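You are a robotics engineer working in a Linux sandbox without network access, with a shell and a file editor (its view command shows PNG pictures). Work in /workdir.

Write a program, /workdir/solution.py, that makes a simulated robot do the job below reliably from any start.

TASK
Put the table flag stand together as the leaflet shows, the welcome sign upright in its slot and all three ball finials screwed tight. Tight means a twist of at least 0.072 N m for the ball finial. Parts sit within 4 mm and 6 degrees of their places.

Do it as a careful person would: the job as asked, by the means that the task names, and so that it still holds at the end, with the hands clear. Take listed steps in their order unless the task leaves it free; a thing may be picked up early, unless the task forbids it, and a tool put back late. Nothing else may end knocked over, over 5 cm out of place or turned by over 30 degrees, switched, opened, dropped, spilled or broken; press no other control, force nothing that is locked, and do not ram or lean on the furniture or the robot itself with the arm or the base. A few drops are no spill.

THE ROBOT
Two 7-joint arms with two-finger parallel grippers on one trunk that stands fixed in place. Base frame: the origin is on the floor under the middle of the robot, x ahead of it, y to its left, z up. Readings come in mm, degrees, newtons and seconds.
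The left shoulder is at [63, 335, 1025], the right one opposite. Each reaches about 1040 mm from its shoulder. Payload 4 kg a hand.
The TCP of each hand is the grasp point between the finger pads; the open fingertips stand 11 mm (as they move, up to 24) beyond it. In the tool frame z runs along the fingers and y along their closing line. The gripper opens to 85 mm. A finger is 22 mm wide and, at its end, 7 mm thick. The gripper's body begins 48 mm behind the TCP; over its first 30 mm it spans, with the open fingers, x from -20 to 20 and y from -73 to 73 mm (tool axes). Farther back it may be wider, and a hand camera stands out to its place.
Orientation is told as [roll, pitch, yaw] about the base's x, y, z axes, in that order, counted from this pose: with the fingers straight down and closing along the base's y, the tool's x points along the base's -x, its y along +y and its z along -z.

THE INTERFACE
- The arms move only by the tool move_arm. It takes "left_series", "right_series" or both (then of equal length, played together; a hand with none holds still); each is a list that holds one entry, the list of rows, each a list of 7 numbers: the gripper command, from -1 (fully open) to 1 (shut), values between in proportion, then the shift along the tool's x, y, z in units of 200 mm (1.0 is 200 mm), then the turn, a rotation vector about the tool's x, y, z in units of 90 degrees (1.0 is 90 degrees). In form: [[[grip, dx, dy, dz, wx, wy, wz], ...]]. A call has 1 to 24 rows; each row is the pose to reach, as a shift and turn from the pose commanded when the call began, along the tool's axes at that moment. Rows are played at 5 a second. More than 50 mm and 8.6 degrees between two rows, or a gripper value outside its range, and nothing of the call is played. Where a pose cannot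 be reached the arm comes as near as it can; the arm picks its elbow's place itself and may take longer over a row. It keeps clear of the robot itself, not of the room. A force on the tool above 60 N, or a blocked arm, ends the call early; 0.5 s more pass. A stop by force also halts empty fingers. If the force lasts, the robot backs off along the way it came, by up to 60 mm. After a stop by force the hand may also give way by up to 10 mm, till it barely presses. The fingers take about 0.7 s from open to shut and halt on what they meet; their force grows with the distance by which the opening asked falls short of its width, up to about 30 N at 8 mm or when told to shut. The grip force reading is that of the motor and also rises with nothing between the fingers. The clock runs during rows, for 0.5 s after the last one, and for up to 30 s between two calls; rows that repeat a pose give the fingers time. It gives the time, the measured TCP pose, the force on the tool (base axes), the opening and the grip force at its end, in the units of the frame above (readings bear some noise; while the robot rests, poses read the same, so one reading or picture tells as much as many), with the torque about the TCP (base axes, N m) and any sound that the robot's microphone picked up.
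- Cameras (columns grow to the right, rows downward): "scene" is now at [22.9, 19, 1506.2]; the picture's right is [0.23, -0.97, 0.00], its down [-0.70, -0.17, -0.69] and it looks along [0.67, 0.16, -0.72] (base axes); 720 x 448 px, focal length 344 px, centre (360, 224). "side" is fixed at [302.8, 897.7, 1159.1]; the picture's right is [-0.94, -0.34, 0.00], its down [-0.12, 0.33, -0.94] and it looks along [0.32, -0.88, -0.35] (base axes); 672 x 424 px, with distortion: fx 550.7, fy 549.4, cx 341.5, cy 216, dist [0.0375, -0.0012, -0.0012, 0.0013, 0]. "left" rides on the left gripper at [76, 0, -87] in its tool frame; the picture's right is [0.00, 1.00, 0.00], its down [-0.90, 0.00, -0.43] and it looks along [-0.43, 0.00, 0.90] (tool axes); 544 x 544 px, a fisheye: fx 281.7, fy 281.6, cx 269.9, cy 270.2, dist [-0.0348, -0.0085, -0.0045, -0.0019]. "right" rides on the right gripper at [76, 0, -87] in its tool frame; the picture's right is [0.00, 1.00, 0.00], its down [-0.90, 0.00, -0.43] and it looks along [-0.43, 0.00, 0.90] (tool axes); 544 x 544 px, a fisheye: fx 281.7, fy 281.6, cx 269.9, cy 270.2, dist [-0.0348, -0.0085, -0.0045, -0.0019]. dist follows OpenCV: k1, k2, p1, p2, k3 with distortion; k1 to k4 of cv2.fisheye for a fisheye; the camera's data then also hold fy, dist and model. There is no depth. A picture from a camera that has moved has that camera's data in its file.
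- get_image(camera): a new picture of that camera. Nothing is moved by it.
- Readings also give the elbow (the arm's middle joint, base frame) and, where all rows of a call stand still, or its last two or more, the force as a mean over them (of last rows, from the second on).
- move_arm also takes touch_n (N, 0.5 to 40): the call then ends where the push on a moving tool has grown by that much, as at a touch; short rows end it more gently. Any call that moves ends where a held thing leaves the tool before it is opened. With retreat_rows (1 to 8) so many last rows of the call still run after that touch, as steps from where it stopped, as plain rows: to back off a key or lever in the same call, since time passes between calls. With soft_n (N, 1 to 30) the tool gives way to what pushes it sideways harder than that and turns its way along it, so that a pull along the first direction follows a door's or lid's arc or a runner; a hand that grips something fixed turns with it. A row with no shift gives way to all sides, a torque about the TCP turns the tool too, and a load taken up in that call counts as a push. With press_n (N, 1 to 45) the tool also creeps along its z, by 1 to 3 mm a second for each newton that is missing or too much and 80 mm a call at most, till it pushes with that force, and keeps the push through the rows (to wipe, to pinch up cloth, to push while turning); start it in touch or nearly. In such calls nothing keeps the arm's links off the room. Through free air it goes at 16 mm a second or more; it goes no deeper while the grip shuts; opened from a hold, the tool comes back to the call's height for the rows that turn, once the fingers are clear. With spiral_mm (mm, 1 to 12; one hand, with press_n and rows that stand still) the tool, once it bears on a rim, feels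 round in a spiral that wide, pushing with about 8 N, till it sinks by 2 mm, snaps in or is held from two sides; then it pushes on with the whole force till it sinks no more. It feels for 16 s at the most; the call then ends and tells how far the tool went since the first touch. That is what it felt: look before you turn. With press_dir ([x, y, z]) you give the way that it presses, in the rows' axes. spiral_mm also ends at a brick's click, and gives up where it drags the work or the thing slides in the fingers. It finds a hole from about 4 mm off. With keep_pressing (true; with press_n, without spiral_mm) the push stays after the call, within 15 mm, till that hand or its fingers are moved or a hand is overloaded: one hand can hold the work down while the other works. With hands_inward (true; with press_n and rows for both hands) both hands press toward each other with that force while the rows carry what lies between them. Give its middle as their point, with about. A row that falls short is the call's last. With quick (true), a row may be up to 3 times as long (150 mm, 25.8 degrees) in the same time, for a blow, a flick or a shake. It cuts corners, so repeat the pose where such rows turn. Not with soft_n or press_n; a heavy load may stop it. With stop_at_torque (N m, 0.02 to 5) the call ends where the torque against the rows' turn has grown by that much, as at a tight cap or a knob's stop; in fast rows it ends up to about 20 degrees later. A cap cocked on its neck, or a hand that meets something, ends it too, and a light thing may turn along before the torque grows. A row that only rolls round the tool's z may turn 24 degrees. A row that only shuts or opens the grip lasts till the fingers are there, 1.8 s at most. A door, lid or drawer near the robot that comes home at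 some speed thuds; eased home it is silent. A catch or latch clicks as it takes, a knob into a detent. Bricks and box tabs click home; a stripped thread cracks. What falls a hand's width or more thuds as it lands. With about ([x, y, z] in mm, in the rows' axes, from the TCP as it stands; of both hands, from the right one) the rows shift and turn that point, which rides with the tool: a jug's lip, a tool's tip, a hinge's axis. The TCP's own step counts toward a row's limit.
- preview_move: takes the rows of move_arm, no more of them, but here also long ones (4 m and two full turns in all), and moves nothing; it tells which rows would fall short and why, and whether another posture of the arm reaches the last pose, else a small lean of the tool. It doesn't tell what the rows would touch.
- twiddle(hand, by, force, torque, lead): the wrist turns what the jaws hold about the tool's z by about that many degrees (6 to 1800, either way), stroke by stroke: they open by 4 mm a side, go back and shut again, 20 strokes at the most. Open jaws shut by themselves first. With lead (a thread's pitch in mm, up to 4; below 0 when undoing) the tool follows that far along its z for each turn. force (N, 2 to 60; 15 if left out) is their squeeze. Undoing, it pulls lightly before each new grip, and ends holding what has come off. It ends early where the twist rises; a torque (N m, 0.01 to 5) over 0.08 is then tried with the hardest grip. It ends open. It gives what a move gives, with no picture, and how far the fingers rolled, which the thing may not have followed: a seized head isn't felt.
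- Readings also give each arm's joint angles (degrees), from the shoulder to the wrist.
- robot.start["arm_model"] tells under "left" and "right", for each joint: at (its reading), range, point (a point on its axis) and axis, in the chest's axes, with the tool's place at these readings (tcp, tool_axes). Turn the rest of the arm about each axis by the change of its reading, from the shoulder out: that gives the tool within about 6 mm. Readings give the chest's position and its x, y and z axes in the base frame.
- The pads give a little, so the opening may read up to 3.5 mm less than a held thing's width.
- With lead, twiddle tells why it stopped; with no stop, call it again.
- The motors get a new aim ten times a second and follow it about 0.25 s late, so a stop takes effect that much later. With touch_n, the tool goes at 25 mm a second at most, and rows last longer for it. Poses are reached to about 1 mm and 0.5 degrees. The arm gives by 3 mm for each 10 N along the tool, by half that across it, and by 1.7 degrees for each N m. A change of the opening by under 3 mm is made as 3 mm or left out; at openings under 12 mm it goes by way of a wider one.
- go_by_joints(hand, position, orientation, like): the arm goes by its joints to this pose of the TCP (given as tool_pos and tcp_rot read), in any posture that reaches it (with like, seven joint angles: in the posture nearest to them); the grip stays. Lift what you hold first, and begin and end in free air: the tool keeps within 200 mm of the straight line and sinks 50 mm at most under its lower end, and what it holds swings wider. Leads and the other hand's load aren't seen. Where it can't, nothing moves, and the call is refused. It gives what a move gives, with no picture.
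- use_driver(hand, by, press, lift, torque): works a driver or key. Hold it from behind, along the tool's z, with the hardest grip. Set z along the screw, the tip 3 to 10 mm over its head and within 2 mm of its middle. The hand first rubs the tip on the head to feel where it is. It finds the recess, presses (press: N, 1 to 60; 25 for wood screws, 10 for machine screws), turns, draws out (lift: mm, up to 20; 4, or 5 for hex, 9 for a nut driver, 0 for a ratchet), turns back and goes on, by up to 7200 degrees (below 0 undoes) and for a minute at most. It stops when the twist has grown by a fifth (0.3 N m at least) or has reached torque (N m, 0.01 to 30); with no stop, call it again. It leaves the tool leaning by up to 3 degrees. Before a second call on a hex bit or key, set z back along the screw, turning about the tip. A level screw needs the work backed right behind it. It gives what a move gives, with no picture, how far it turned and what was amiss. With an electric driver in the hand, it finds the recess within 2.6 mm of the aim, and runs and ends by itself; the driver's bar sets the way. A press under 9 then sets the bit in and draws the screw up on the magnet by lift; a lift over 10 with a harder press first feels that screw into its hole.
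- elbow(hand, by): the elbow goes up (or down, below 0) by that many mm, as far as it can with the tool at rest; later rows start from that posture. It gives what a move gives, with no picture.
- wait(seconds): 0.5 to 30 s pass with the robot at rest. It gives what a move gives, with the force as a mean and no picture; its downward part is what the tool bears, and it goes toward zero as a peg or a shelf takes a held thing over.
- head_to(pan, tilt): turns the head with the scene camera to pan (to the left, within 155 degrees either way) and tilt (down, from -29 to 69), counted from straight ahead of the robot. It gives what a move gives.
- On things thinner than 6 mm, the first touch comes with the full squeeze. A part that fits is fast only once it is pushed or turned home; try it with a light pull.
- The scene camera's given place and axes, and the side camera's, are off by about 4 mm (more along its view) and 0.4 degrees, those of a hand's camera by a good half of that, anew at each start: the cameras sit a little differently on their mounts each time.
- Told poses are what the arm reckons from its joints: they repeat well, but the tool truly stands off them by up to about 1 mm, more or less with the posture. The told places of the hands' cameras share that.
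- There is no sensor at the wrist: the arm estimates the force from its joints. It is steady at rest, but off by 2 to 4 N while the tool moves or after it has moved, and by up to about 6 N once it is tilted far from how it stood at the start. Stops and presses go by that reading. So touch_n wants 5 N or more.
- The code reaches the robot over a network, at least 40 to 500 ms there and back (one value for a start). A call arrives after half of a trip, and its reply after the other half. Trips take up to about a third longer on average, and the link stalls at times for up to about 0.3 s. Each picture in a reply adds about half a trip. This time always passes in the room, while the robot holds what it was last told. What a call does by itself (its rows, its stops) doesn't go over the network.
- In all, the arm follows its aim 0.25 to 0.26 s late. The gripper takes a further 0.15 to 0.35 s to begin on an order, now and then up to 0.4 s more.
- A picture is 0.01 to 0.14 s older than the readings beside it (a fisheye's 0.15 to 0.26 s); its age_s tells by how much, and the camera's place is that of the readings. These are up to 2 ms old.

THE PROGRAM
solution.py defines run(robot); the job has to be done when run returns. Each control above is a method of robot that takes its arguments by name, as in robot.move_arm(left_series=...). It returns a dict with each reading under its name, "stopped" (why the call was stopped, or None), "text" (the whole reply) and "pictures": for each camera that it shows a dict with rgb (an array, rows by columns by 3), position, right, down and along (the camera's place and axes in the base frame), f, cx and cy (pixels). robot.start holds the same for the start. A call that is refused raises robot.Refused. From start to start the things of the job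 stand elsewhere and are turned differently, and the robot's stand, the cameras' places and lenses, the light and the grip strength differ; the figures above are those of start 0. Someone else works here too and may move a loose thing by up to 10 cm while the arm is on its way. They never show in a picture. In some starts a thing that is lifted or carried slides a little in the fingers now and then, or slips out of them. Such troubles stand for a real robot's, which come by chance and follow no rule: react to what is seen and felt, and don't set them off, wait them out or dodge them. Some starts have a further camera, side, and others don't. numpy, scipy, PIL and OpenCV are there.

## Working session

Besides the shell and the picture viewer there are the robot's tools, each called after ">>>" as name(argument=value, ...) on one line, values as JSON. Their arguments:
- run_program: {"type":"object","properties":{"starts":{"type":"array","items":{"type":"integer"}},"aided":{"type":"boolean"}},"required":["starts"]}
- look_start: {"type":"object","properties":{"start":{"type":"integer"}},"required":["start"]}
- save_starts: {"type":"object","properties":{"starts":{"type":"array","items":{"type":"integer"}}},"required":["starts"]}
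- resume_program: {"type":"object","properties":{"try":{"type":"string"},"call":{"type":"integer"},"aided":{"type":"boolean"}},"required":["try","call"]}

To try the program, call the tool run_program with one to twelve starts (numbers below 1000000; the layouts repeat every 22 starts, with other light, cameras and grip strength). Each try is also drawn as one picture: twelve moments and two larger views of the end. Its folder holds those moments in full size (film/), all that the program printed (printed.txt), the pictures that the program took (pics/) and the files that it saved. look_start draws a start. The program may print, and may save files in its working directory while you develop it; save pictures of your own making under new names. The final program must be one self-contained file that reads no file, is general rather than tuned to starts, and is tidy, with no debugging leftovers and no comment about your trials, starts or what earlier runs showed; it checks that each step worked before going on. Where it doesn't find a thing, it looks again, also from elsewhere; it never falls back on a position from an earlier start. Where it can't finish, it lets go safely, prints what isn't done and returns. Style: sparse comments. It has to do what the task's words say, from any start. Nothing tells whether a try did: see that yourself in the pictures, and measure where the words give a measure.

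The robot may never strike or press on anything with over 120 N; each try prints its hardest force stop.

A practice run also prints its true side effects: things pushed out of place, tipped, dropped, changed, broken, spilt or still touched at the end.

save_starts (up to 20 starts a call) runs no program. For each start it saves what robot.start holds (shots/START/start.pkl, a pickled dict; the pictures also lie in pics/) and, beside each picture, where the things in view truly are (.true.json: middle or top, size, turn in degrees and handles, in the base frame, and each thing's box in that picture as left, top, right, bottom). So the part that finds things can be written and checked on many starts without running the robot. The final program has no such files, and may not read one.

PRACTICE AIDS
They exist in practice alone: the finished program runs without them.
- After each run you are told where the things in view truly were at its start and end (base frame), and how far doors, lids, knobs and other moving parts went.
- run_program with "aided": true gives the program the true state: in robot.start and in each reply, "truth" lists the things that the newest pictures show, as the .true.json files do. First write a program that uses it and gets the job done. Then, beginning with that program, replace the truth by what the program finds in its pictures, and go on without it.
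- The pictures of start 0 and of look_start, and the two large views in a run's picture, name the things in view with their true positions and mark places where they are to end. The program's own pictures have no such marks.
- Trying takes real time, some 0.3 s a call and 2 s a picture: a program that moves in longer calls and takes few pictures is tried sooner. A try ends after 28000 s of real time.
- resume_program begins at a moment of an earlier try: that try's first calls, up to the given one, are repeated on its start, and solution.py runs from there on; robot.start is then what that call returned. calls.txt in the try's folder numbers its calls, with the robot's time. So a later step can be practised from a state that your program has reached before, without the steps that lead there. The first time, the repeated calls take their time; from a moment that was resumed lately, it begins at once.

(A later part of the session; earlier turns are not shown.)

```bash
cd /workdir/dev; cat d_motion.py e_scene.py
```

```text
# ------------------------------------------------------------------ motion

class Trouble(Exception):
    pass


class Arm:
    def __init__(self, rig, side):
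        self.rig, self.side = rig, side
        self.out = 1 if side == "left" else -1
        self.chain = Chain(rig.now["arm_model"][side], vec(*rig.now["chest position"]))
        self.grip = grip_for(self.opening)
        self.load = self.grasps = self.way_out = None

    @property
    def T(self):
        R = Rotation.from_euler("xyz", self.rig.now[self.side + "_tcp_rot"], degrees=True)
        return pose(self.rig.now[self.side + "_tool_pos"], R.as_matrix() @ DOWN)

    @property
    def q(self):
        return vec(*self.rig.now[self.side + "_joint angles"])

    @property
    def opening(self):
        return max(0.0, self.rig.now[self.side + "_opening"])

    @property
    def other(self):
        return self.rig.arms[self.side == "left"]

    def boxes(self, T=None, q=None, opening=None):
        """The hand's and the links' boxes, as they stand or at another posture."""
        T, q = (self.T, self.q) if T is None else (T, q)
        joints = self.chain.forward(q[None])[2][0, 1::2]
        links = [placed(pose(a, frame(b - a, Z + 0.01)), box((-48, 48), (-48, 48), (-45, norm(b - a) + 45)))
                 for a, b in zip(joints, joints[1:])]
        return np.concatenate([placed(T, hand_boxes(self.opening if opening is None else opening)), *links])

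    def link_room(self, q, boxes):
        shoulder, elbow, wrist = self.chain.forward(q)[2][:, 1::2, None].transpose(1, 0, 2, 3)
        t = np.linspace(0, 1, 7)[:, None]
        P = np.concatenate([elbow + 0.6 * t * (shoulder - elbow), elbow + t * (wrist - elbow)], 1)
        return clearance(np.pad(P, ((0, 0), (0, 0), (0, 1)), constant_values=52), boxes)

    def poses(self, q):
        p, R = self.chain.forward(q)[:2]
        T = np.tile(np.eye(4), (len(q), 1, 1))
        T[:, :3, :3], T[:, :3, 3] = R, p
        return T

    def strain(self, T):
        """A cost for how far the arm must stretch to each pose; infinite out of its reach."""
        d = np.linalg.norm(backed(T, self.chain.hand)[..., :3, 3] - self.chain.shoulder, axis=-1)
        spare = self.chain.upper + self.chain.fore - 13 - d
        return np.where((d > 360) & (spare > 0), np.maximum(0, 1.5 - spare / 20), np.inf)

    def postures(self, path, boxes):
        """Postures at the path's first pose from which the rest can be followed, best first."""
        start = q = self.chain.postures(path[0])
        margin, room = np.full(len(q), 180.0), np.full(len(q), 180.0)
        for T in path:
            if not len(q):
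                break
            q, err = self.chain.refine(q, T, 5)
            margin = np.minimum(margin, self.chain.margin(q))
            room = np.minimum(room, self.link_room(q, boxes))
            good = (err < 1) & (margin > 7) & (room > 8)
            start, q, margin, room = start[good], q[good], margin[good], room[good]
        if not len(q):
            return start
        elbow = self.chain.forward(start)[2][:, 3]
        cost = (0.1 * np.abs(start - self.q).sum(1) + 3 * np.maximum(0, 30 - margin) - room
                - 0.08 * elbow[:, 2] + 0.2 * np.maximum(0, 230 - self.out * elbow[:, 1]))
        return start[np.argsort(cost)]

    def route(self, goal, boxes, rng):
        """Joint waypoints to goal: the straight way, or one bowed upward and back."""
        spheres = np.vstack([hand_beads(self.opening), beads(placed(inv(self.T), self.load.boxes) if self.load else [])])

        def room(q):
            T = self.poses(q)
            over_table = T[:, 0, 3] - AREA[0, 0] - 40 if self.load else np.full(len(q), np.inf)
            return np.minimum.reduce([clearance(carried(T, spheres), boxes), self.link_room(q, boxes), over_table])

        ends = room(np.array([self.q, goal])) - 1.5
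        for i in range(70):
            way = [self.q, goal]
            if i:
                first, last = rng.choice([0, 0, 0.15, 0.3], 2)
                q = self.q + vec(first, 0.5, 1 - last)[:, None] * (goal - self.q)
                bow = rng.uniform((-1, -0.5, 0.3), (0.4, 0.5, 1)) * min(40 + 12 * i, 260) + rng.normal(0, i, (3, 3))
                back = rng.uniform(40, 130, (3, 1)) * (rng.random((3, 1)) < vec(0.4, 0, 0.4)[:, None])
                T = shifted(backed(self.poses(q), back), np.where(back, 0.2, 1) * bow)
                q[1] += rng.normal(0, np.clip(i - 15, 0, 30), 7)
                q = np.clip(self.chain.refine(q, T, 4)[0], self.chain.low + 5, self.chain.high - 5)
                way = [self.q, *q, goal]
            q = np.vstack([np.linspace(a, b, int(np.abs(b - a).max() / 2) + 3) for a, b in zip(way, way[1:])])
            tcp = self.chain.forward(q)[0]
            need = np.minimum.reduce([np.full(len(q), 18.0)] + [
                end + 0.12 * np.linalg.norm(tcp - at, axis=1) for end, at in zip(ends, tcp[[0, -1]])])
            if (room(q[::4]) >= need[::4]).all() and (room(q) >= need).all():
                return way
        return None

    def travel(self, postures, boxes):
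        rng = np.random.default_rng(len(postures))
        for goal in postures[:4]:
            way = self.route(goal, boxes, rng)
            try:
                if way:
                    for a, b in zip(way, way[1:]):
                        self.by_joints(a, b)
                    return True
            except self.rig.robot.Refused:
                continue
        return False

    def by_joints(self, a, b):
        """Goes from posture a to b, in halves where the way is curved or is refused."""
        poses, span = self.poses(np.linspace(a, b, 9)), np.abs(b - a).max()
        tcp, T = poses[:, :3, 3], poses[-1]
        if (np.linalg.norm(tcp - np.linspace(tcp[0], tcp[-1], 9), axis=1).max() < 110
                and tcp[:, 2].min() > tcp[[0, -1], 2].min() - 25):
            angles = Rotation.from_matrix(T[:3, :3] @ DOWN).as_euler("xyz", degrees=True)
            try:
                self.rig.call("go_by_joints", hand=self.side, position=T[:3, 3].tolist(),
                              orientation=angles.tolist(), like=b.tolist())
                return
            except self.rig.robot.Refused:
                if span < 20 and not self.rig.daring:
                    raise
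                if span < 20:
                    if self.feel(T, 12) > 3:
                        raise Trouble(f"something is in the {self.side} arm's way")
                    return
        self.by_joints(a, (a + b) / 2)
        self.by_joints((a + b) / 2, b)

    def play(self, steps, **options):
        """One call through (pose, grip) steps, counted from where the tool stands; True at a touch."""
        back = inv(self.T)
        rows = [[float(v) for v in (grip, *(back @ T)[:3, 3] / 200, *rotvec((back @ T)[:3, :3]) / 90)]
                for T, grip in steps]
        self.grip = steps[-1][1]
        stopped = self.rig.call("move_arm", **{self.side + "_series": [rows]}, **options)["stopped"]
        if not (stopped or "press_n" in options) and max(gap(self.T, steps[-1][0])) > 8:
            raise Trouble(f"the {self.side} arm fell short")
        return bool(stopped)

    def follow(self, T, step=20.0, **options):
        A = self.T
        shift, turn = gap(A, T)
        n = int(max(shift / step, turn / 6)) + 1
        steps = [(blend(A, T, (i + 1) / n), self.grip) for i in range(n)]
        return any(self.play(steps[i:i + 24], **options) for i in range(0, n, 24))

    def feel(self, T, force=6.0):
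        """Moves toward T until something is in the way, and gives the millimetres left."""
        start, left = self.T, np.inf
        while self.follow(T, 4, touch_n=force):
            left, before = gap(self.T, T)[0], left
            if left < 2.5 or left > before - 1.5:
                return left
            self.follow(shifted(self.T, 2.5 * unit(start[:3, 3] - T[:3, 3])))
        return 0.0

    def spiral(self, direction):
        """Presses along direction and feels round for the hole."""
        self.follow(shifted(self.T, -2.5 * direction))
        self.play([(self.T, self.grip)] * 3, press_n=8, spiral_mm=3, press_dir=(direction @ self.T[:3, :3]).tolist())

    def open_to(self, opening):
        if abs(grip_for(opening) - self.grip) > 0.01:
            self.play([(self.T, grip_for(opening))])


def grip_for(opening):
    return float(np.clip(1 - 2 * opening / 85, -1, 1))


class Rig:
    def __init__(self, robot):
        self.robot, self.now = robot, dict(robot.start)
        self.daring = 0.0
        self.arms = [Arm(self, side) for side in HANDS]

    def call(self, name, **arguments):
        reply = getattr(self.robot, name)(**arguments)
        self.now.update(reply)
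        stopped = reply.get("stopped")
        if stopped and (not {"touch_n", "spiral_mm"} & set(arguments) or "left the tool" in stopped):
            raise Trouble(stopped)
        return reply


# ----------------------------------------------------------------- looking

LENS, SIGHT = vec(76, 0, -87), unit(vec(-0.43, 0, 0.903))
PAST_FINGERS = [rot(Y, 14) @ SIGHT, rot(Y, 34) @ SIGHT]
NARROW = 20.0
VIEWS = np.array([pose(R=tool_down(way + camera, lean, way)) for way in range(0, 360, 30)
                  for lean in (0, 15, 30, 45, 60, 74, 87) for camera in range(0, 360 if lean else 1, 90)])
TABLETOP = box((AREA[0, 0], 1500), (-1500, 700), (TABLE - 40, TABLE - 1))
SURROUNDS = np.array([box((-200, 110), (-250, 250), (0, 1560)), box((AREA[1, 0], 1500), (-1500, 700), (TABLE, 1100)),
                      box((AREA[0, 0], 1500), (-1500, AREA[0, 1] - 20), (TABLE, TABLE + 50))])
UNSEEN = np.array([box(*AREA.T, (TABLE, 925)), box((860, 1000), AREA[:, 1], (TABLE, 1020))])


def aimed(T, target, sight):
    """The poses T, shifted so that target lies at sight from the hand camera."""
    return shifted(T, target - T[..., :3, :3] @ (LENS + sight) - T[..., :3, 3])


class Scene(Rig):
    """What is known of the things on the table, and the looks that keep it true."""

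    def __init__(self, robot):
        super().__init__(robot)
        self.rng = np.random.default_rng(0)
        self.cameras, self.last_look = {}, []
        self.leaflet, self.base, self.sign = Part("leaflet", LEAFLET), Part("base", BASE), Part("welcome sign", SIGN)
        self.masts = [Part("tall mast", TALL_MAST), Part("short mast", SHORT_MAST), Part("short mast", SHORT_MAST)]
        self.flags = [Part("pink flag", PINK_FLAG), Part("red flag", RED_FLAG), Part("white flag", WHITE_FLAG)]
        self.finials = [Part("ball finial", FINIAL) for _ in range(3)]
        self.holders = [Part("sign holder", SIGN_HOLDER), Part("mast holder", MAST_HOLDER),
                        Part("flag holder", FLAG_HOLDER)]
        self.pieces = [self.sign, *self.masts, *self.flags, *self.finials]
        self.parts = [self.leaflet, self.base, *self.pieces, *self.holders]

    def scenery(self, *ignored):
        return np.concatenate([NOTHING] + [part.boxes for part in self.parts if part not in ignored])

    def obstacles(self, arm, *ignored):
        unseen = NOTHING if self.cameras and self.base.local is not None else UNSEEN
        return np.concatenate([[TABLETOP], SURROUNDS, unseen, self.scenery(arm.load, *ignored), arm.other.boxes()])

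    def ranked(self, costs, count):
        """Indices of the cheapest choices, shuffled a little once a step has failed."""
        order = np.argsort(costs + self.daring * self.rng.normal(size=len(costs)))[:count]
        return order[np.isfinite(costs[order])]

    def reach(self, arm, path):
        """Brings the arm to the path's first pose, in a posture that can follow the rest."""
        boxes = self.obstacles(arm)
        return arm.travel(arm.postures(path, boxes), boxes)

    def rest(self, arm):
        rests = [pose((560, arm.out * 330, 1020) if arm.load else (430, arm.out * 450, 1050), tool_down(way, 10))
                 for way in (0, -60 * arm.out, 60 * arm.out)]
        return any(max(gap(arm.T, T)) < 10 for T in rests) or any(self.reach(arm, [T]) for T in rests)

    def park(self, arm):
        if not (self.rest(arm) or self.rest(arm.other) and self.rest(arm)):
            raise Trouble(f"the {arm.side} arm finds no way back")

    def snap(self, arm):
        self.call("wait", seconds=0.5)
        data = self.robot.get_image(camera=arm.side)["pictures"][arm.side]
        picture = Picture(data, arm.T, np.concatenate([arm.boxes(), arm.other.boxes()]))
        if arm in self.cameras:
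            picture.develop(*self.cameras[arm])
        return picture

    def snaps(self, arm):
        return [self.snap(arm), self.snap(arm.other)]

    def look(self, arm, points, slope, distance, others=(), ignored=(), keep_clear=NOTHING):
        """A picture of the points, from about that slope and from another side than the others."""
        target = points.mean(0)
        T = np.concatenate([aimed(VIEWS, target, k * distance * sight) for k in (1, 1.25, 1.6) for sight in PAST_FINGERS])
        eyes = T[:, :3, 3] + T[:, :3, :3] @ LENS
        way = unit(target - eyes)
        cost = (arm.strain(T) + 3 * np.linalg.norm(eyes - target, axis=1) / distance
                + ((np.degrees(np.arcsin(-way[:, 2])) - slope) / 14) ** 2
                + np.linalg.norm(T[:, :3, :3] - arm.T[:3, :3], axis=(1, 2)) / 3
                + np.maximum(0, arm.out * (arm.other.T[1, 3] - T[:, 1, 3])) / 15)
        for picture in others:
            cost += 6 * (way @ unit(target - picture.eye)) ** 2
        near = self.ranked(cost, 500)
        boxes = np.concatenate([self.obstacles(arm), keep_clear])
        near = near[clearance(carried(T[near], hand_beads(NARROW)), boxes, 20) > 15][:120]
        screens = np.concatenate([self.scenery(*ignored), arm.other.boxes()])
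        brass = self.scenery(*ignored, *(part for part in self.parts if part not in self.masts + self.finials))
        cost = cost[near] + [10 * hidden(eyes[i], points, screens).mean()
                             + 3 * hidden(eyes[i], 3 * points - 2 * eyes[i], brass).mean() for i in near]
        arm.open_to(NARROW)
        for i in near[self.ranked(cost, 25)]:
            if arm.travel(arm.postures([T[i]], boxes), boxes):
                return [self.snap(arm)]
        return []

    def close_ups(self, part, slopes=(70, 45)):
        riders = self.guests(part)
        points = np.vstack([apply(part.T, part.shape.probes[0][1])] + [rider.middle for rider in riders])
        distance = 140 + 0.5 * np.ptp(part.shape.corners, axis=0).max()
        pictures = []
        for arm in self.arms[::1 if part.middle[1] > 0 else -1]:
            if not arm.load and len(pictures) < len(slopes):
                self.park(arm.other)
                for slope in slopes[len(pictures):]:
                    pictures += self.look(arm, points, slope, distance, pictures, [part, *riders])
        if not pictures:
            raise Trouble(f"there is no view of the {part.name}")
        return pictures

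    def guests(self, host):
        return [part for guest in self.pieces if guest.host is host for part in (guest, *self.guests(guest))]

    def absent(self, part, pictures):
        return presence(part, pictures, self.scenery(part)) < 0.25

    def expect(self, parts, pictures):
        for part in parts:
            if self.absent(part, pictures):
                raise Trouble(f"the {part.name} isn't where it was")

    def lose(self, part):
        for lost in [part, *self.guests(part)]:
            lost.host = lost.local = None

    def locate(self, kind, pictures, ignored=(), slack=1.0):
        """Candidate places for loose parts of one kind, as (quality, pose), the best first."""
        shape, screens = kind[0].shape, [self.leaflet, *self.guests(kind[0])]
        colours, ignored = {shape.probes[0][0], shape.solids[0][0]}, [*kind, *ignored]
        decoys = [B for part in self.parts if part not in ignored
                  for B, (colour, _) in zip(part.boxes, part.shape.solids) if colour in colours or part in screens]
        return search(shape, pictures, self.scenery(*ignored), np.reshape(decoys, (-1, 4, 4)), self.rng, len(kind),
                      slack, [part.T for part in kind if part.local is not None])

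    def examine(self, part):
        """Finds a loose part anew from close by; False if it isn't to be seen there."""
        for _ in range(3):
            self.last_look, before = self.close_ups(part), part.middle
            found = [(quality - norm(apply(T, part.shape.middle) - before) / 1000, T)
                     for quality, T in self.locate([part], self.last_look, slack=1.5) if quality > 0.3]
            if not found:
                return False
            part.T = max(found, key=lambda f: f[0])[1]
            self.place_holders()
            if norm(part.middle - before) < 15:
                return True
        return False

    def place_holders(self):
        def standing(part):
            return part.local is not None and not part.host and part.T[2, 2] > 0.9

        if standing(self.sign):
            self.holders[0].T = pose((*self.sign.T[:2, 3], TABLE), frame(Z, self.sign.T[:3, 0]))
        if all(map(standing, self.masts)):
            feet = np.array([mast.T[:3, 3] for mast in self.masts])
            line = np.linalg.svd(feet - feet.mean(0))[2][0]
            self.holders[1].T = pose((*feet.mean(0)[:2], TABLE), frame(Z, line))

    def overview(self):
        pictures, again = [], bool(self.cameras)
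        for arm in self.arms:
            if arm.load:
                continue
            self.park(arm.other)
            own, rows = [], (420, 200) if arm.out > 0 else (-240, -20)
            for x, y, R in [(x, y, R) for x, R, order in ((740, tool_down(0, 25), 1), (590, tool_down(0, 25), -1),
                                                          (600, tool_down(180, 12, 0), 1)) for y in rows[::order]]:
                shake = again * self.rng.uniform(-1, 1, 3)
                target = (x, y, TABLE + 10) + shake * (40, 70, 0)
                if self.reach(arm, [aimed(pose(R=rot(Z, 35 * shake[2]) @ R), target, 350 * SIGHT)]):
                    arm.open_to(85)
                    own.append(self.snap(arm))
            if own and arm not in self.cameras:
                wood = np.median(np.vstack([picture.table_tones() for picture in own]), 0)
                for picture in own:
                    picture.develop(wood, np.zeros(3))
                self.cameras[arm] = wood, lens_offset(own, 85)
                for picture in own:
                    picture.develop(*self.cameras[arm])
            pictures += own
        return pictures

    def survey(self):
        """Looks the table over and finds everything that lies loose on it."""
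        pictures, doubtful = self.overview(), []
        loose = [part for part in (self.leaflet, self.base, *self.pieces, self.holders[2]) if not part.host]
        while loose:
            kind = [part for part in loose if part.shape is loose[0].shape]
            found = self.locate(kind, pictures, loose)
            spare = [T for _, T in found[len(kind):]][:2]
            for part, (quality, T) in zip(kind, found + [(0, None)] * len(kind)):
                loose.remove(part)
                if quality < 0.4 and part in self.pieces:
                    doubtful.append((part, [lead for lead in (T, *spare) if lead is not None]))
                if T is not None or part in self.pieces:
                    part.local = T
            self.place_holders()
        for part, leads in doubtful:
            for part.local in leads:
                if self.examine(part):
                    break
            else:
                part.local = None

    def find(self, part):
        """Looks closely at a loose part, and after anything near it that seems to have moved."""
        for attempt in range(3):
            if part.local is not None and self.examine(part):
                pictures = self.last_look
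                moved = [other for other in (self.base, *self.pieces) if other is not part and not other.host
                         and other.local is not None and self.absent(other, pictures)]
                if attempt or all(map(self.examine, moved)):
                    return pictures
            self.survey()
        raise Trouble(f"the {part.name} isn't to be found")

    def chain(self, part):
        """The base, and all that stands on it at the part's place."""
        if part is self.base:
            return [part]
        return [self.base, part, *self.guests(part)] if part.host is self.base else self.chain(part.host)

    def prior(self, part):
        """Sets a part of the stand back in its seat, but for its play there, and gives that play."""
        R, p = part.local[:3, :3], part.local[:3, 3]
        if part is self.base:
            part.local, sigma = pose((*p[:2], TABLE), frame(Z, R[:, 0])), vec(2.5, 2.5, 1.2, 0.25, 0.25, 1.2)
        elif part is self.sign:
            part.local, sigma = pose(SLOT - 8 * Z, frame(Z, X * R[0, 0])), vec(1.5, 0.3, 0.3, 2, 0.3, 0.3)
        elif part in self.masts:
            hole = min(HOLES, key=lambda hole: norm(hole - p))
            R = frame(R[:, 2] * (1, 1, max(1, angle(R[:, 2], Z) / 3)), R[:, 0])
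            part.local, sigma = pose(hole - 21 * R[:, 2], R), vec(0.5, 0.5, 0.5, 1.2, 1.2, 0)
        elif part in self.flags:
            part.local = pose((top_of(part.host) - SLEEVE) * Z, frame(Z * R[2, 2], R[:, 0]))
            sigma = vec(0.4, 0.4, 0.3, 0.7, 0.7, 8)
        else:
            top = top_of(part.host) - ENGAGED
            part.local, sigma = pose(np.clip(p[2], top - THREAD, top) * Z), vec(0.2, 0.2, 1.5, 0.5, 0.5, 0)
        return part.T, sigma

    def inspect(self, part, pictures):
        """Fits the stand at the part's place to the pictures."""
        parts = self.chain(part)
        fit(parts, [*map(self.prior, parts)], pictures, self.scenery(*parts))
        for flag in set(parts) & set(self.flags):
            before, flag.T = flag.T, swivelled(flag, pictures, self.scenery(flag))
            if gap(before, flag.T)[1] > 1:
                fit(parts, [*map(self.prior, parts)], pictures, self.scenery(*parts))

    def review(self):
        """Looks the stand over; what no longer sits on it counts as lost."""
        pictures = self.find(self.base)
        for part in self.guests(self.base):
            if part.host is self.base:
                self.inspect(part, pictures)
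            if part.host and self.absent(part, pictures):
                nearer = self.close_ups(part, (45, 25))
                self.inspect(part, nearer)
                if self.absent(part, nearer):
                    self.lose(part)
```

```bash
cd /workdir/dev; cat f_handling.py
```

```text
# ------------------------------------------------------ picking and placing

AWAY, LIFT, HOVER = 45.0, 45.0, 8.0
Plan = namedtuple("Plan", "cost arm grasps T hold seat")


class Goal:
    """The poses (seats) that a part may take on a host, and how deep it goes in at entry."""

    def __init__(self, host, seats, costs=0.0, depth=0.0, entry=()):
        self.host, self.seats, self.depth, self.entry = host, np.array(seats), depth, entry
        self.costs = np.zeros(len(seats)) + costs

    @property
    def T(self):
        return self.host.T if self.host else np.eye(4)

    @property
    def up(self):
        return self.T[:3, 2]

    def tool(self, part, seat, height=0.0):
        """The tool's pose that holds the part this high over the seat."""
        return shifted(self.T @ seat, height * self.up) @ inv(part.local)

    def offset(self, part):
        """From the nearest seat: how far the part's leading end is aside and above, and its tilt."""
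        local = inv(self.T) @ part.T
        seat = self.seats[np.linalg.norm(self.seats[:, :3, :3] - local[:3, :3], axis=(1, 2)).argmin()]
        end = apply(inv(seat), np.mean(self.entry, 0) - self.depth * Z)
        off = apply(local, end) - apply(seat, end)
        return norm(off[:2]), off[2], angle(local[:3, 2], seat[:3, 2])


def crowding(stations, opening, boxes):
    """A cost for how tightly the hand fits through each row of poses; infinite where it doesn't."""
    def room(spheres, obstacles, enough):
        spheres = carried(stations.reshape(-1, 4, 4), spheres)
        return clearance(spheres, obstacles, enough).reshape(stations.shape[:2]).min(1)

    fingers, palm = room(finger_beads(opening), boxes, 5), room(palm_beads(opening), [TABLETOP, *boxes], 16)
    fits = (fingers > 0.6) & (palm > 4) & (room(finger_beads(opening), [TABLETOP], 1) > 0.3)
    return np.where(fits, (5 - fingers) / 2 + (16 - palm) / 6, np.inf)


def with_retreat(T):
    return np.stack([backed(T, d) for d in np.linspace(0, AWAY, 4)], -3)


def pinched(opening, width):
    return max(width - 4, 0.45) < opening < width + 3.5


def lifted(T):
    return shifted(T, LIFT * Z)


class Handler(Scene):
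    def pinches(self, arm, part, grasps, ignored):
        """Tool poses that can take the part where it is, raised off what it rests on, with their holds and costs."""
        boxes = np.concatenate([SURROUNDS, self.scenery(part, *ignored)])
        contact = backed(part.T @ grasps.T, grasps.depth[:, None] - fingertip(grasps.width))[:, :3, 3]
        slew = rot(Z, grasps.slew)
        lies = shifted(np.tile(pose(R=slew) @ part.T, (len(contact), 1, 1)), contact - contact @ slew.T)
        T = lies @ grasps.T
        keep = np.isfinite(arm.strain(shifted(T, 3 * Z))) & (T[:, 2, 2] < 0.05)
        T, lies, cost, depth = T[keep], lies[keep], grasps.cost[keep] + abs(grasps.slew) / 6, grasps.depth[keep]
        up = unit(Z - T[:, 2, 1:2] * T[:, :3, 1])
        bite = -depth * (up * T[:, :3, 2]).sum(1) + 11 * np.abs((up * T[:, :3, 0]).sum(1))
        fingers = np.vstack([finger_beads(grasps.opening), finger_beads(grasps.width)[-16:]])
        near = [TABLETOP, *(B for B in boxes if clearance(dots(part.middle[None, None]), [B], 100)[0] < 100)]
        tight = np.arange(len(T))
        while len(tight):
            tight = tight[(clearance(carried(T[tight], fingers), near, 1) < 0.8) & (bite[tight] >= grasps.bite)]
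            T[tight] = shifted(T[tight], 0.5 * up[tight])
            bite[tight] -= 0.5
        keep = bite >= grasps.bite
        if grasps.slew:
            body = beads(part.shape.boxes)
            keep &= clearance(carried(lies, body), near, 2) > clearance(carried(part.T[None], body), near, 2) - 1.5
            keep &= clearance(carried(np.linalg.inv(T) @ part.T, body), hand_boxes(grasps.opening), 2) > 1.5
        T, lies, cost = T[keep], lies[keep], cost[keep] + 4 * grasps.bite / bite[keep]
        stations = np.concatenate([with_retreat(T), shifted(T, LIFT / 2 * Z)[:, None], lifted(T)[:, None]], 1)
        cost += arm.strain(stations).max(1) + crowding(stations, grasps.opening, boxes)
        order = self.ranked(cost, 200)
        return T[order], np.linalg.inv(lies[order]) @ T[order], cost[order]

    def placings(self, arm, part, holds, costs, opening, goal, ignored=(), stay=0.0):
        """The best (cost, hold, seat) for the part, held with the tool at one of holds in its frame."""
        seats = goal.T @ goal.seats
        own = clearance(carried(seats, beads(part.shape.boxes)), self.scenery(part, goal.host, *ignored), 4)
        hold, seat = grid(np.arange(len(holds)), np.flatnonzero(own > 0)).T
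        T = seats[seat] @ holds[hold]
        rises = [shifted(T, k * (goal.depth + 2 * HOVER) * goal.up)[:, None] for k in (0.3, 0.6, 1)]
        stations = np.concatenate([with_retreat(T), *rises], 1)
        outward = (unit(T[:, :3, 3] - arm.chain.shoulder) * T[:, :3, 2])[:, :2].sum(1)
        cost = (costs[hold] + goal.costs[seat] + (4 - own[seat]) / 2 + arm.strain(stations).max(1) - outward
                + stay * np.linalg.norm(T[:, :3, :3] - arm.T[:3, :3], axis=(1, 2)))
        order = self.ranked(cost, 400)
        boxes = np.concatenate([SURROUNDS, self.scenery(part, *ignored)])
        cost = cost[order] + crowding(stations[order], opening, boxes)
        return [(cost[i], hold[order[i]], seat[order[i]]) for i in self.ranked(cost, 25)]

    def can_follow(self, arm, path):
        return len(arm.postures(path, np.concatenate([[TABLETOP], SURROUNDS, self.scenery(arm.load)]))) > 0

    def plan(self, part, goal, ignored=()):
        """The best way to take the part to the goal, or None; straight grasps come before slewed ones."""
        for slew in sorted({abs(grasps.slew) for grasps in part.shape.grasps}):
            plans = []
            for arm, grasps in itertools.product(self.arms, part.shape.grasps):
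                if abs(grasps.slew) == slew:
                    T, holds, costs = self.pinches(arm, part, grasps, ignored)
                    plans += [Plan(cost, arm, grasps, T[i], holds[i], seat) for cost, i, seat
                              in self.placings(arm, part, holds, costs, grasps.opening, goal, ignored)]
            for i in self.ranked(np.array([plan.cost for plan in plans]), 60):
                _, arm, _, T, hold, seat = plans[i]
                if (self.can_follow(arm, [backed(T, AWAY), T, lifted(T)])
                        and self.can_follow(arm, self.way_in(goal.T @ goal.seats[seat] @ hold, goal))):
                    return plans[i]
        return None

    @staticmethod
    def way_in(T, goal):
        return [shifted(T, (goal.depth + HOVER) * goal.up), T, backed(T, AWAY)]

    def approach(self, arm, path, opening):
        """Goes to the start of a straight way toward a grasp."""
        arm.open_to(opening)
        if not self.reach(arm, [backed(path[0], AWAY), *path]):
            raise Trouble(f"the {arm.side} arm finds no way there")

    def close_in(self, arm, T, width, shut=0.0):
        arm.follow(backed(T, AWAY))
        arm.way_out = arm.opening
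        if arm.feel(T) > 3:
            raise Trouble("something is in the fingers' way")
        arm.open_to(shut)
        if not pinched(arm.opening, width):
            raise Trouble(f"the fingers closed to {arm.opening:.0f} mm")

    def let_go(self, arm):
        """Opens the hand as wide as it came in and draws it back."""
        if arm.way_out is not None:
            arm.open_to(arm.way_out)
            arm.way_out = arm.load = None
            arm.feel(backed(arm.T, AWAY), 12)

    def pick(self, part, plan):
        _, arm, grasps, T, hold, _ = plan
        self.park(arm.other)
        self.approach(arm, [T, lifted(T)], grasps.opening)
        before, contact = part.T, backed(T, -15)[:3, 3]
        pictures, scenery, prior = [self.snap(arm)], self.scenery(part), (pose(contact), vec(2, 2, 0.3, 0.5, 0.5, 3))
        self.expect([part], pictures)
        track([part], [prior], pictures, scenery, part, realigned(part, prior, pictures, scenery, self.rng))
        change = part.T @ inv(before)
        shift = (apply(change, contact) - contact) * (1, 1, 0)
        if norm(shift) > 7:
            raise Trouble(f"the {part.name} has moved")
        T = shifted(turned(T, rot(Z, rotvec(change[:3, :3])[2]), contact), shift)
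        self.close_in(arm, T, grasps.width, grasps.shut)
        part.T = T @ inv(hold)
        part.hand_to(arm)
        arm.load, arm.grasps = part, grasps
        arm.follow(lifted(arm.T), 8)
        pictures = [self.snap(arm)]
        self.fit_load(arm, pictures)
        if self.absent(part, pictures):
            raise Trouble(f"the {part.name} isn't seen in the hand")

    def fit_load(self, arm, pictures, host=None, raised=0.0):
        """Finds how the part sits in the hand, and with it where its host is, which may have been raised."""
        part, parts = arm.load, self.chain(host) if host else []
        if not pinched(arm.opening, arm.grasps.width):
            raise Trouble(f"the {part.name} has left the tool")
        rolls = 8 if part in self.finials else 3
        priors = [*map(self.prior, parts), (backed(arm.T, -15), vec(2, 0.6, 2, rolls, 8, rolls))]
        doubts = (host, shifted(host.T, raised * Z)) if raised else (
            part, realigned(part, priors[-1], pictures, self.scenery(part), self.rng))
        return track([*parts, part], priors, pictures, self.scenery(*parts, part), *doubts)

    def carry(self, arm, goal, stay=0.0):
        """Brings the held part over one of the goal's seats; gives it, and whether the arm went far."""
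        holds = inv(arm.load.local)[None]
        for _, _, seat in self.placings(arm, arm.load, holds, np.zeros(1), arm.way_out, goal, stay=stay):
            path = self.way_in(goal.T @ goal.seats[seat] @ holds[0], goal)
            if max(gap(arm.T, path[0])) < 20:
                arm.follow(path[0], 5)
                return goal.seats[seat], False
            self.park(arm.other)
            if self.reach(arm, path):
                return goal.seats[seat], True
        raise Trouble(f"the {arm.load.name} can't be placed as it is held")

    def spot(self, arm, goal, seat):
        """Pictures of the held part over its seat, for which the other hand goes where it sees most."""
        pictures, part = [self.snap(arm)], arm.load
        points = np.vstack([apply(goal.T, goal.entry) + rise * goal.up for rise in (1.5, 5)])
        blind = hidden(pictures[0].eye, points, np.concatenate([self.scenery(), arm.boxes()])).mean() >= 0.5
        path = self.way_in(goal.tool(part, seat), goal)
        swept = np.concatenate([placed(T, hand_boxes(arm.way_out)) for T in path])
        slope, ignored = (15, [part, goal.host]) if goal.host in self.masts else (35, [part])
        for _ in range(1 + blind):
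            pictures += self.look(arm.other, np.vstack([points, points + 12 * goal.up]), slope, 150,
                                  pictures[int(blind):], ignored, swept)
        return pictures

    def insert(self, arm, goal):
        part = arm.load
        for attempt in range(8):
            seat, far = self.carry(arm, goal, 4.0 * bool(attempt))
            pictures = self.spot(arm, goal, seat) if far or attempt % 3 == 0 else self.snaps(arm)
            seen, matched = self.fit_load(arm, pictures, goal.host)
            self.expect([part, goal.host], pictures)
            if goal.host is self.base and matched[0].sum() < 0.3 * seen[0].sum():
                raise Trouble("the base isn't where it was")
            if max(gap(arm.T, goal.tool(part, seat, goal.depth + HOVER))) > 2.5 + attempt / 3:
                continue
            hover, home = arm.T, False
            try:
                home = self.press_home(arm, goal, seat)
            finally:
                if not home:
                    arm.feel(shifted(arm.T, (hover - arm.T)[2, 3] * goal.up), 10)
            if home:
                part.host, part.local = goal.host, seat
                self.let_go(arm)
                return self.confirm(part, goal, self.snaps(arm))
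        raise Trouble(f"the {part.name} doesn't go in")

    def press_home(self, arm, goal, seat):
        """Lowers the held part into its seat; True if it is seen to be in."""
        part = arm.load

        def height(raised=0.0):
            self.fit_load(arm, self.snaps(arm), goal.host, raised)
            aside, above, tilt = goal.offset(part)
            return above if aside < 5 and tilt < 15 else np.inf

        arm.follow(goal.tool(part, seat, goal.depth + 4), 3)
        if arm.feel(goal.tool(part, seat, -2)) > 6.5:
            arm.spiral(-goal.up)
        above, pressed = height(), arm.T
        if part in self.finials and above > 0.8:
            # A finial that has caught the stud takes the mast along in a light pull.
            arm.follow(shifted(pressed, 3.5 * goal.up), 2)
            caught = height(3) < 2.6
            if caught:
                arm.feel(pressed)
            return caught
        if 2 < above < goal.depth / 2:
            arm.feel(goal.tool(part, seat, -2), 8)
        return above < goal.depth / 2

    def confirm(self, part, goal, pictures):
        """Checks in the pictures that a placed part sits in its seat."""
        parts = self.chain(part)
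        priors = [self.prior(other) for other in parts]
        priors[-1] = part.T, np.maximum(priors[-1][1], (1.5, 1.5, 2, 2, 2, 0))
        track(parts, priors, pictures, self.scenery(*parts))
        aside, above, tilt = goal.offset(part)
        if self.absent(part, pictures) or aside > 4 or above > 4 or tilt > 8:
            raise Trouble(f"the {part.name} isn't seen in its place")

    def free_spots(self, part):
        """Places on the open table for the part, as it lies now but turned any way."""
        spots = dots(grid(np.arange(550, 700, 20), np.arange(-300, 460, 20), (TABLE + 10,)))[:, None]
        room = clearance(spots, self.scenery(part), 110)
        cost = -room / 15 + np.linalg.norm(spots[:, 0, :3] - part.middle, axis=1) / 200
        seats, costs = [], []
        for i in self.ranked(cost, 8):
            for yaw in range(0, 360, 30):
                R = rot(Z, yaw) @ part.T[:3, :3]
                foot = vec(*(R @ part.shape.middle)[:2], (part.shape.corners @ R[2]).min() - 1.5)
                seats.append(pose(vec(*spots[i, 0, :2], TABLE) - foot, R))
                costs.append(cost[i])
        return np.array(seats), np.array(costs)

    def put_down(self, arm, goal):
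        part = arm.load
        arm.feel(goal.tool(part, self.carry(arm, goal)[0]))
        part.hand_to(None)
        self.let_go(arm)

    def set_aside(self, part, goal=None):
        """Moves a loose part to open table; with a goal, to where it can be taken there from."""
        seats, costs = self.free_spots(part)
        here = part.T
        for _ in range(12):
            plan = self.plan(part, Goal(None, seats, costs, 15))
            if not plan:
                break
            part.T = seats[plan.seat]
            useful = not goal or self.plan(part, goal)
            part.T = here
            if useful:
                self.pick(part, plan)
                self.put_down(plan.arm, Goal(None, seats[plan.seat, None], depth=15))
                return True
            costs[plan.seat % 12::12] += 3
        return False

    def fetch(self, part, goal):
        """Picks the part up so that it can go to the goal, after clearing the way if need be."""
        for _ in range(4):
            self.find(part)
            plan = self.plan(part, goal)
            if plan:
                return self.pick(part, plan)
            ends = part.middle, apply(goal.T, goal.seats[0, :3, 3])
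            near = [other for other in self.flags + self.finials if other is not part and not other.host
                    and other.local is not None and min(norm(other.middle - end) for end in ends) < 130]
            hindrances = (other for other in near if self.plan(part, goal, [other]))
            if not (any(self.find(other) and self.set_aside(other) for other in hindrances)
                    or part in self.flags + self.finials and self.set_aside(part, goal)):
                break
        raise Trouble(f"there is no grasp for the {part.name}")
```

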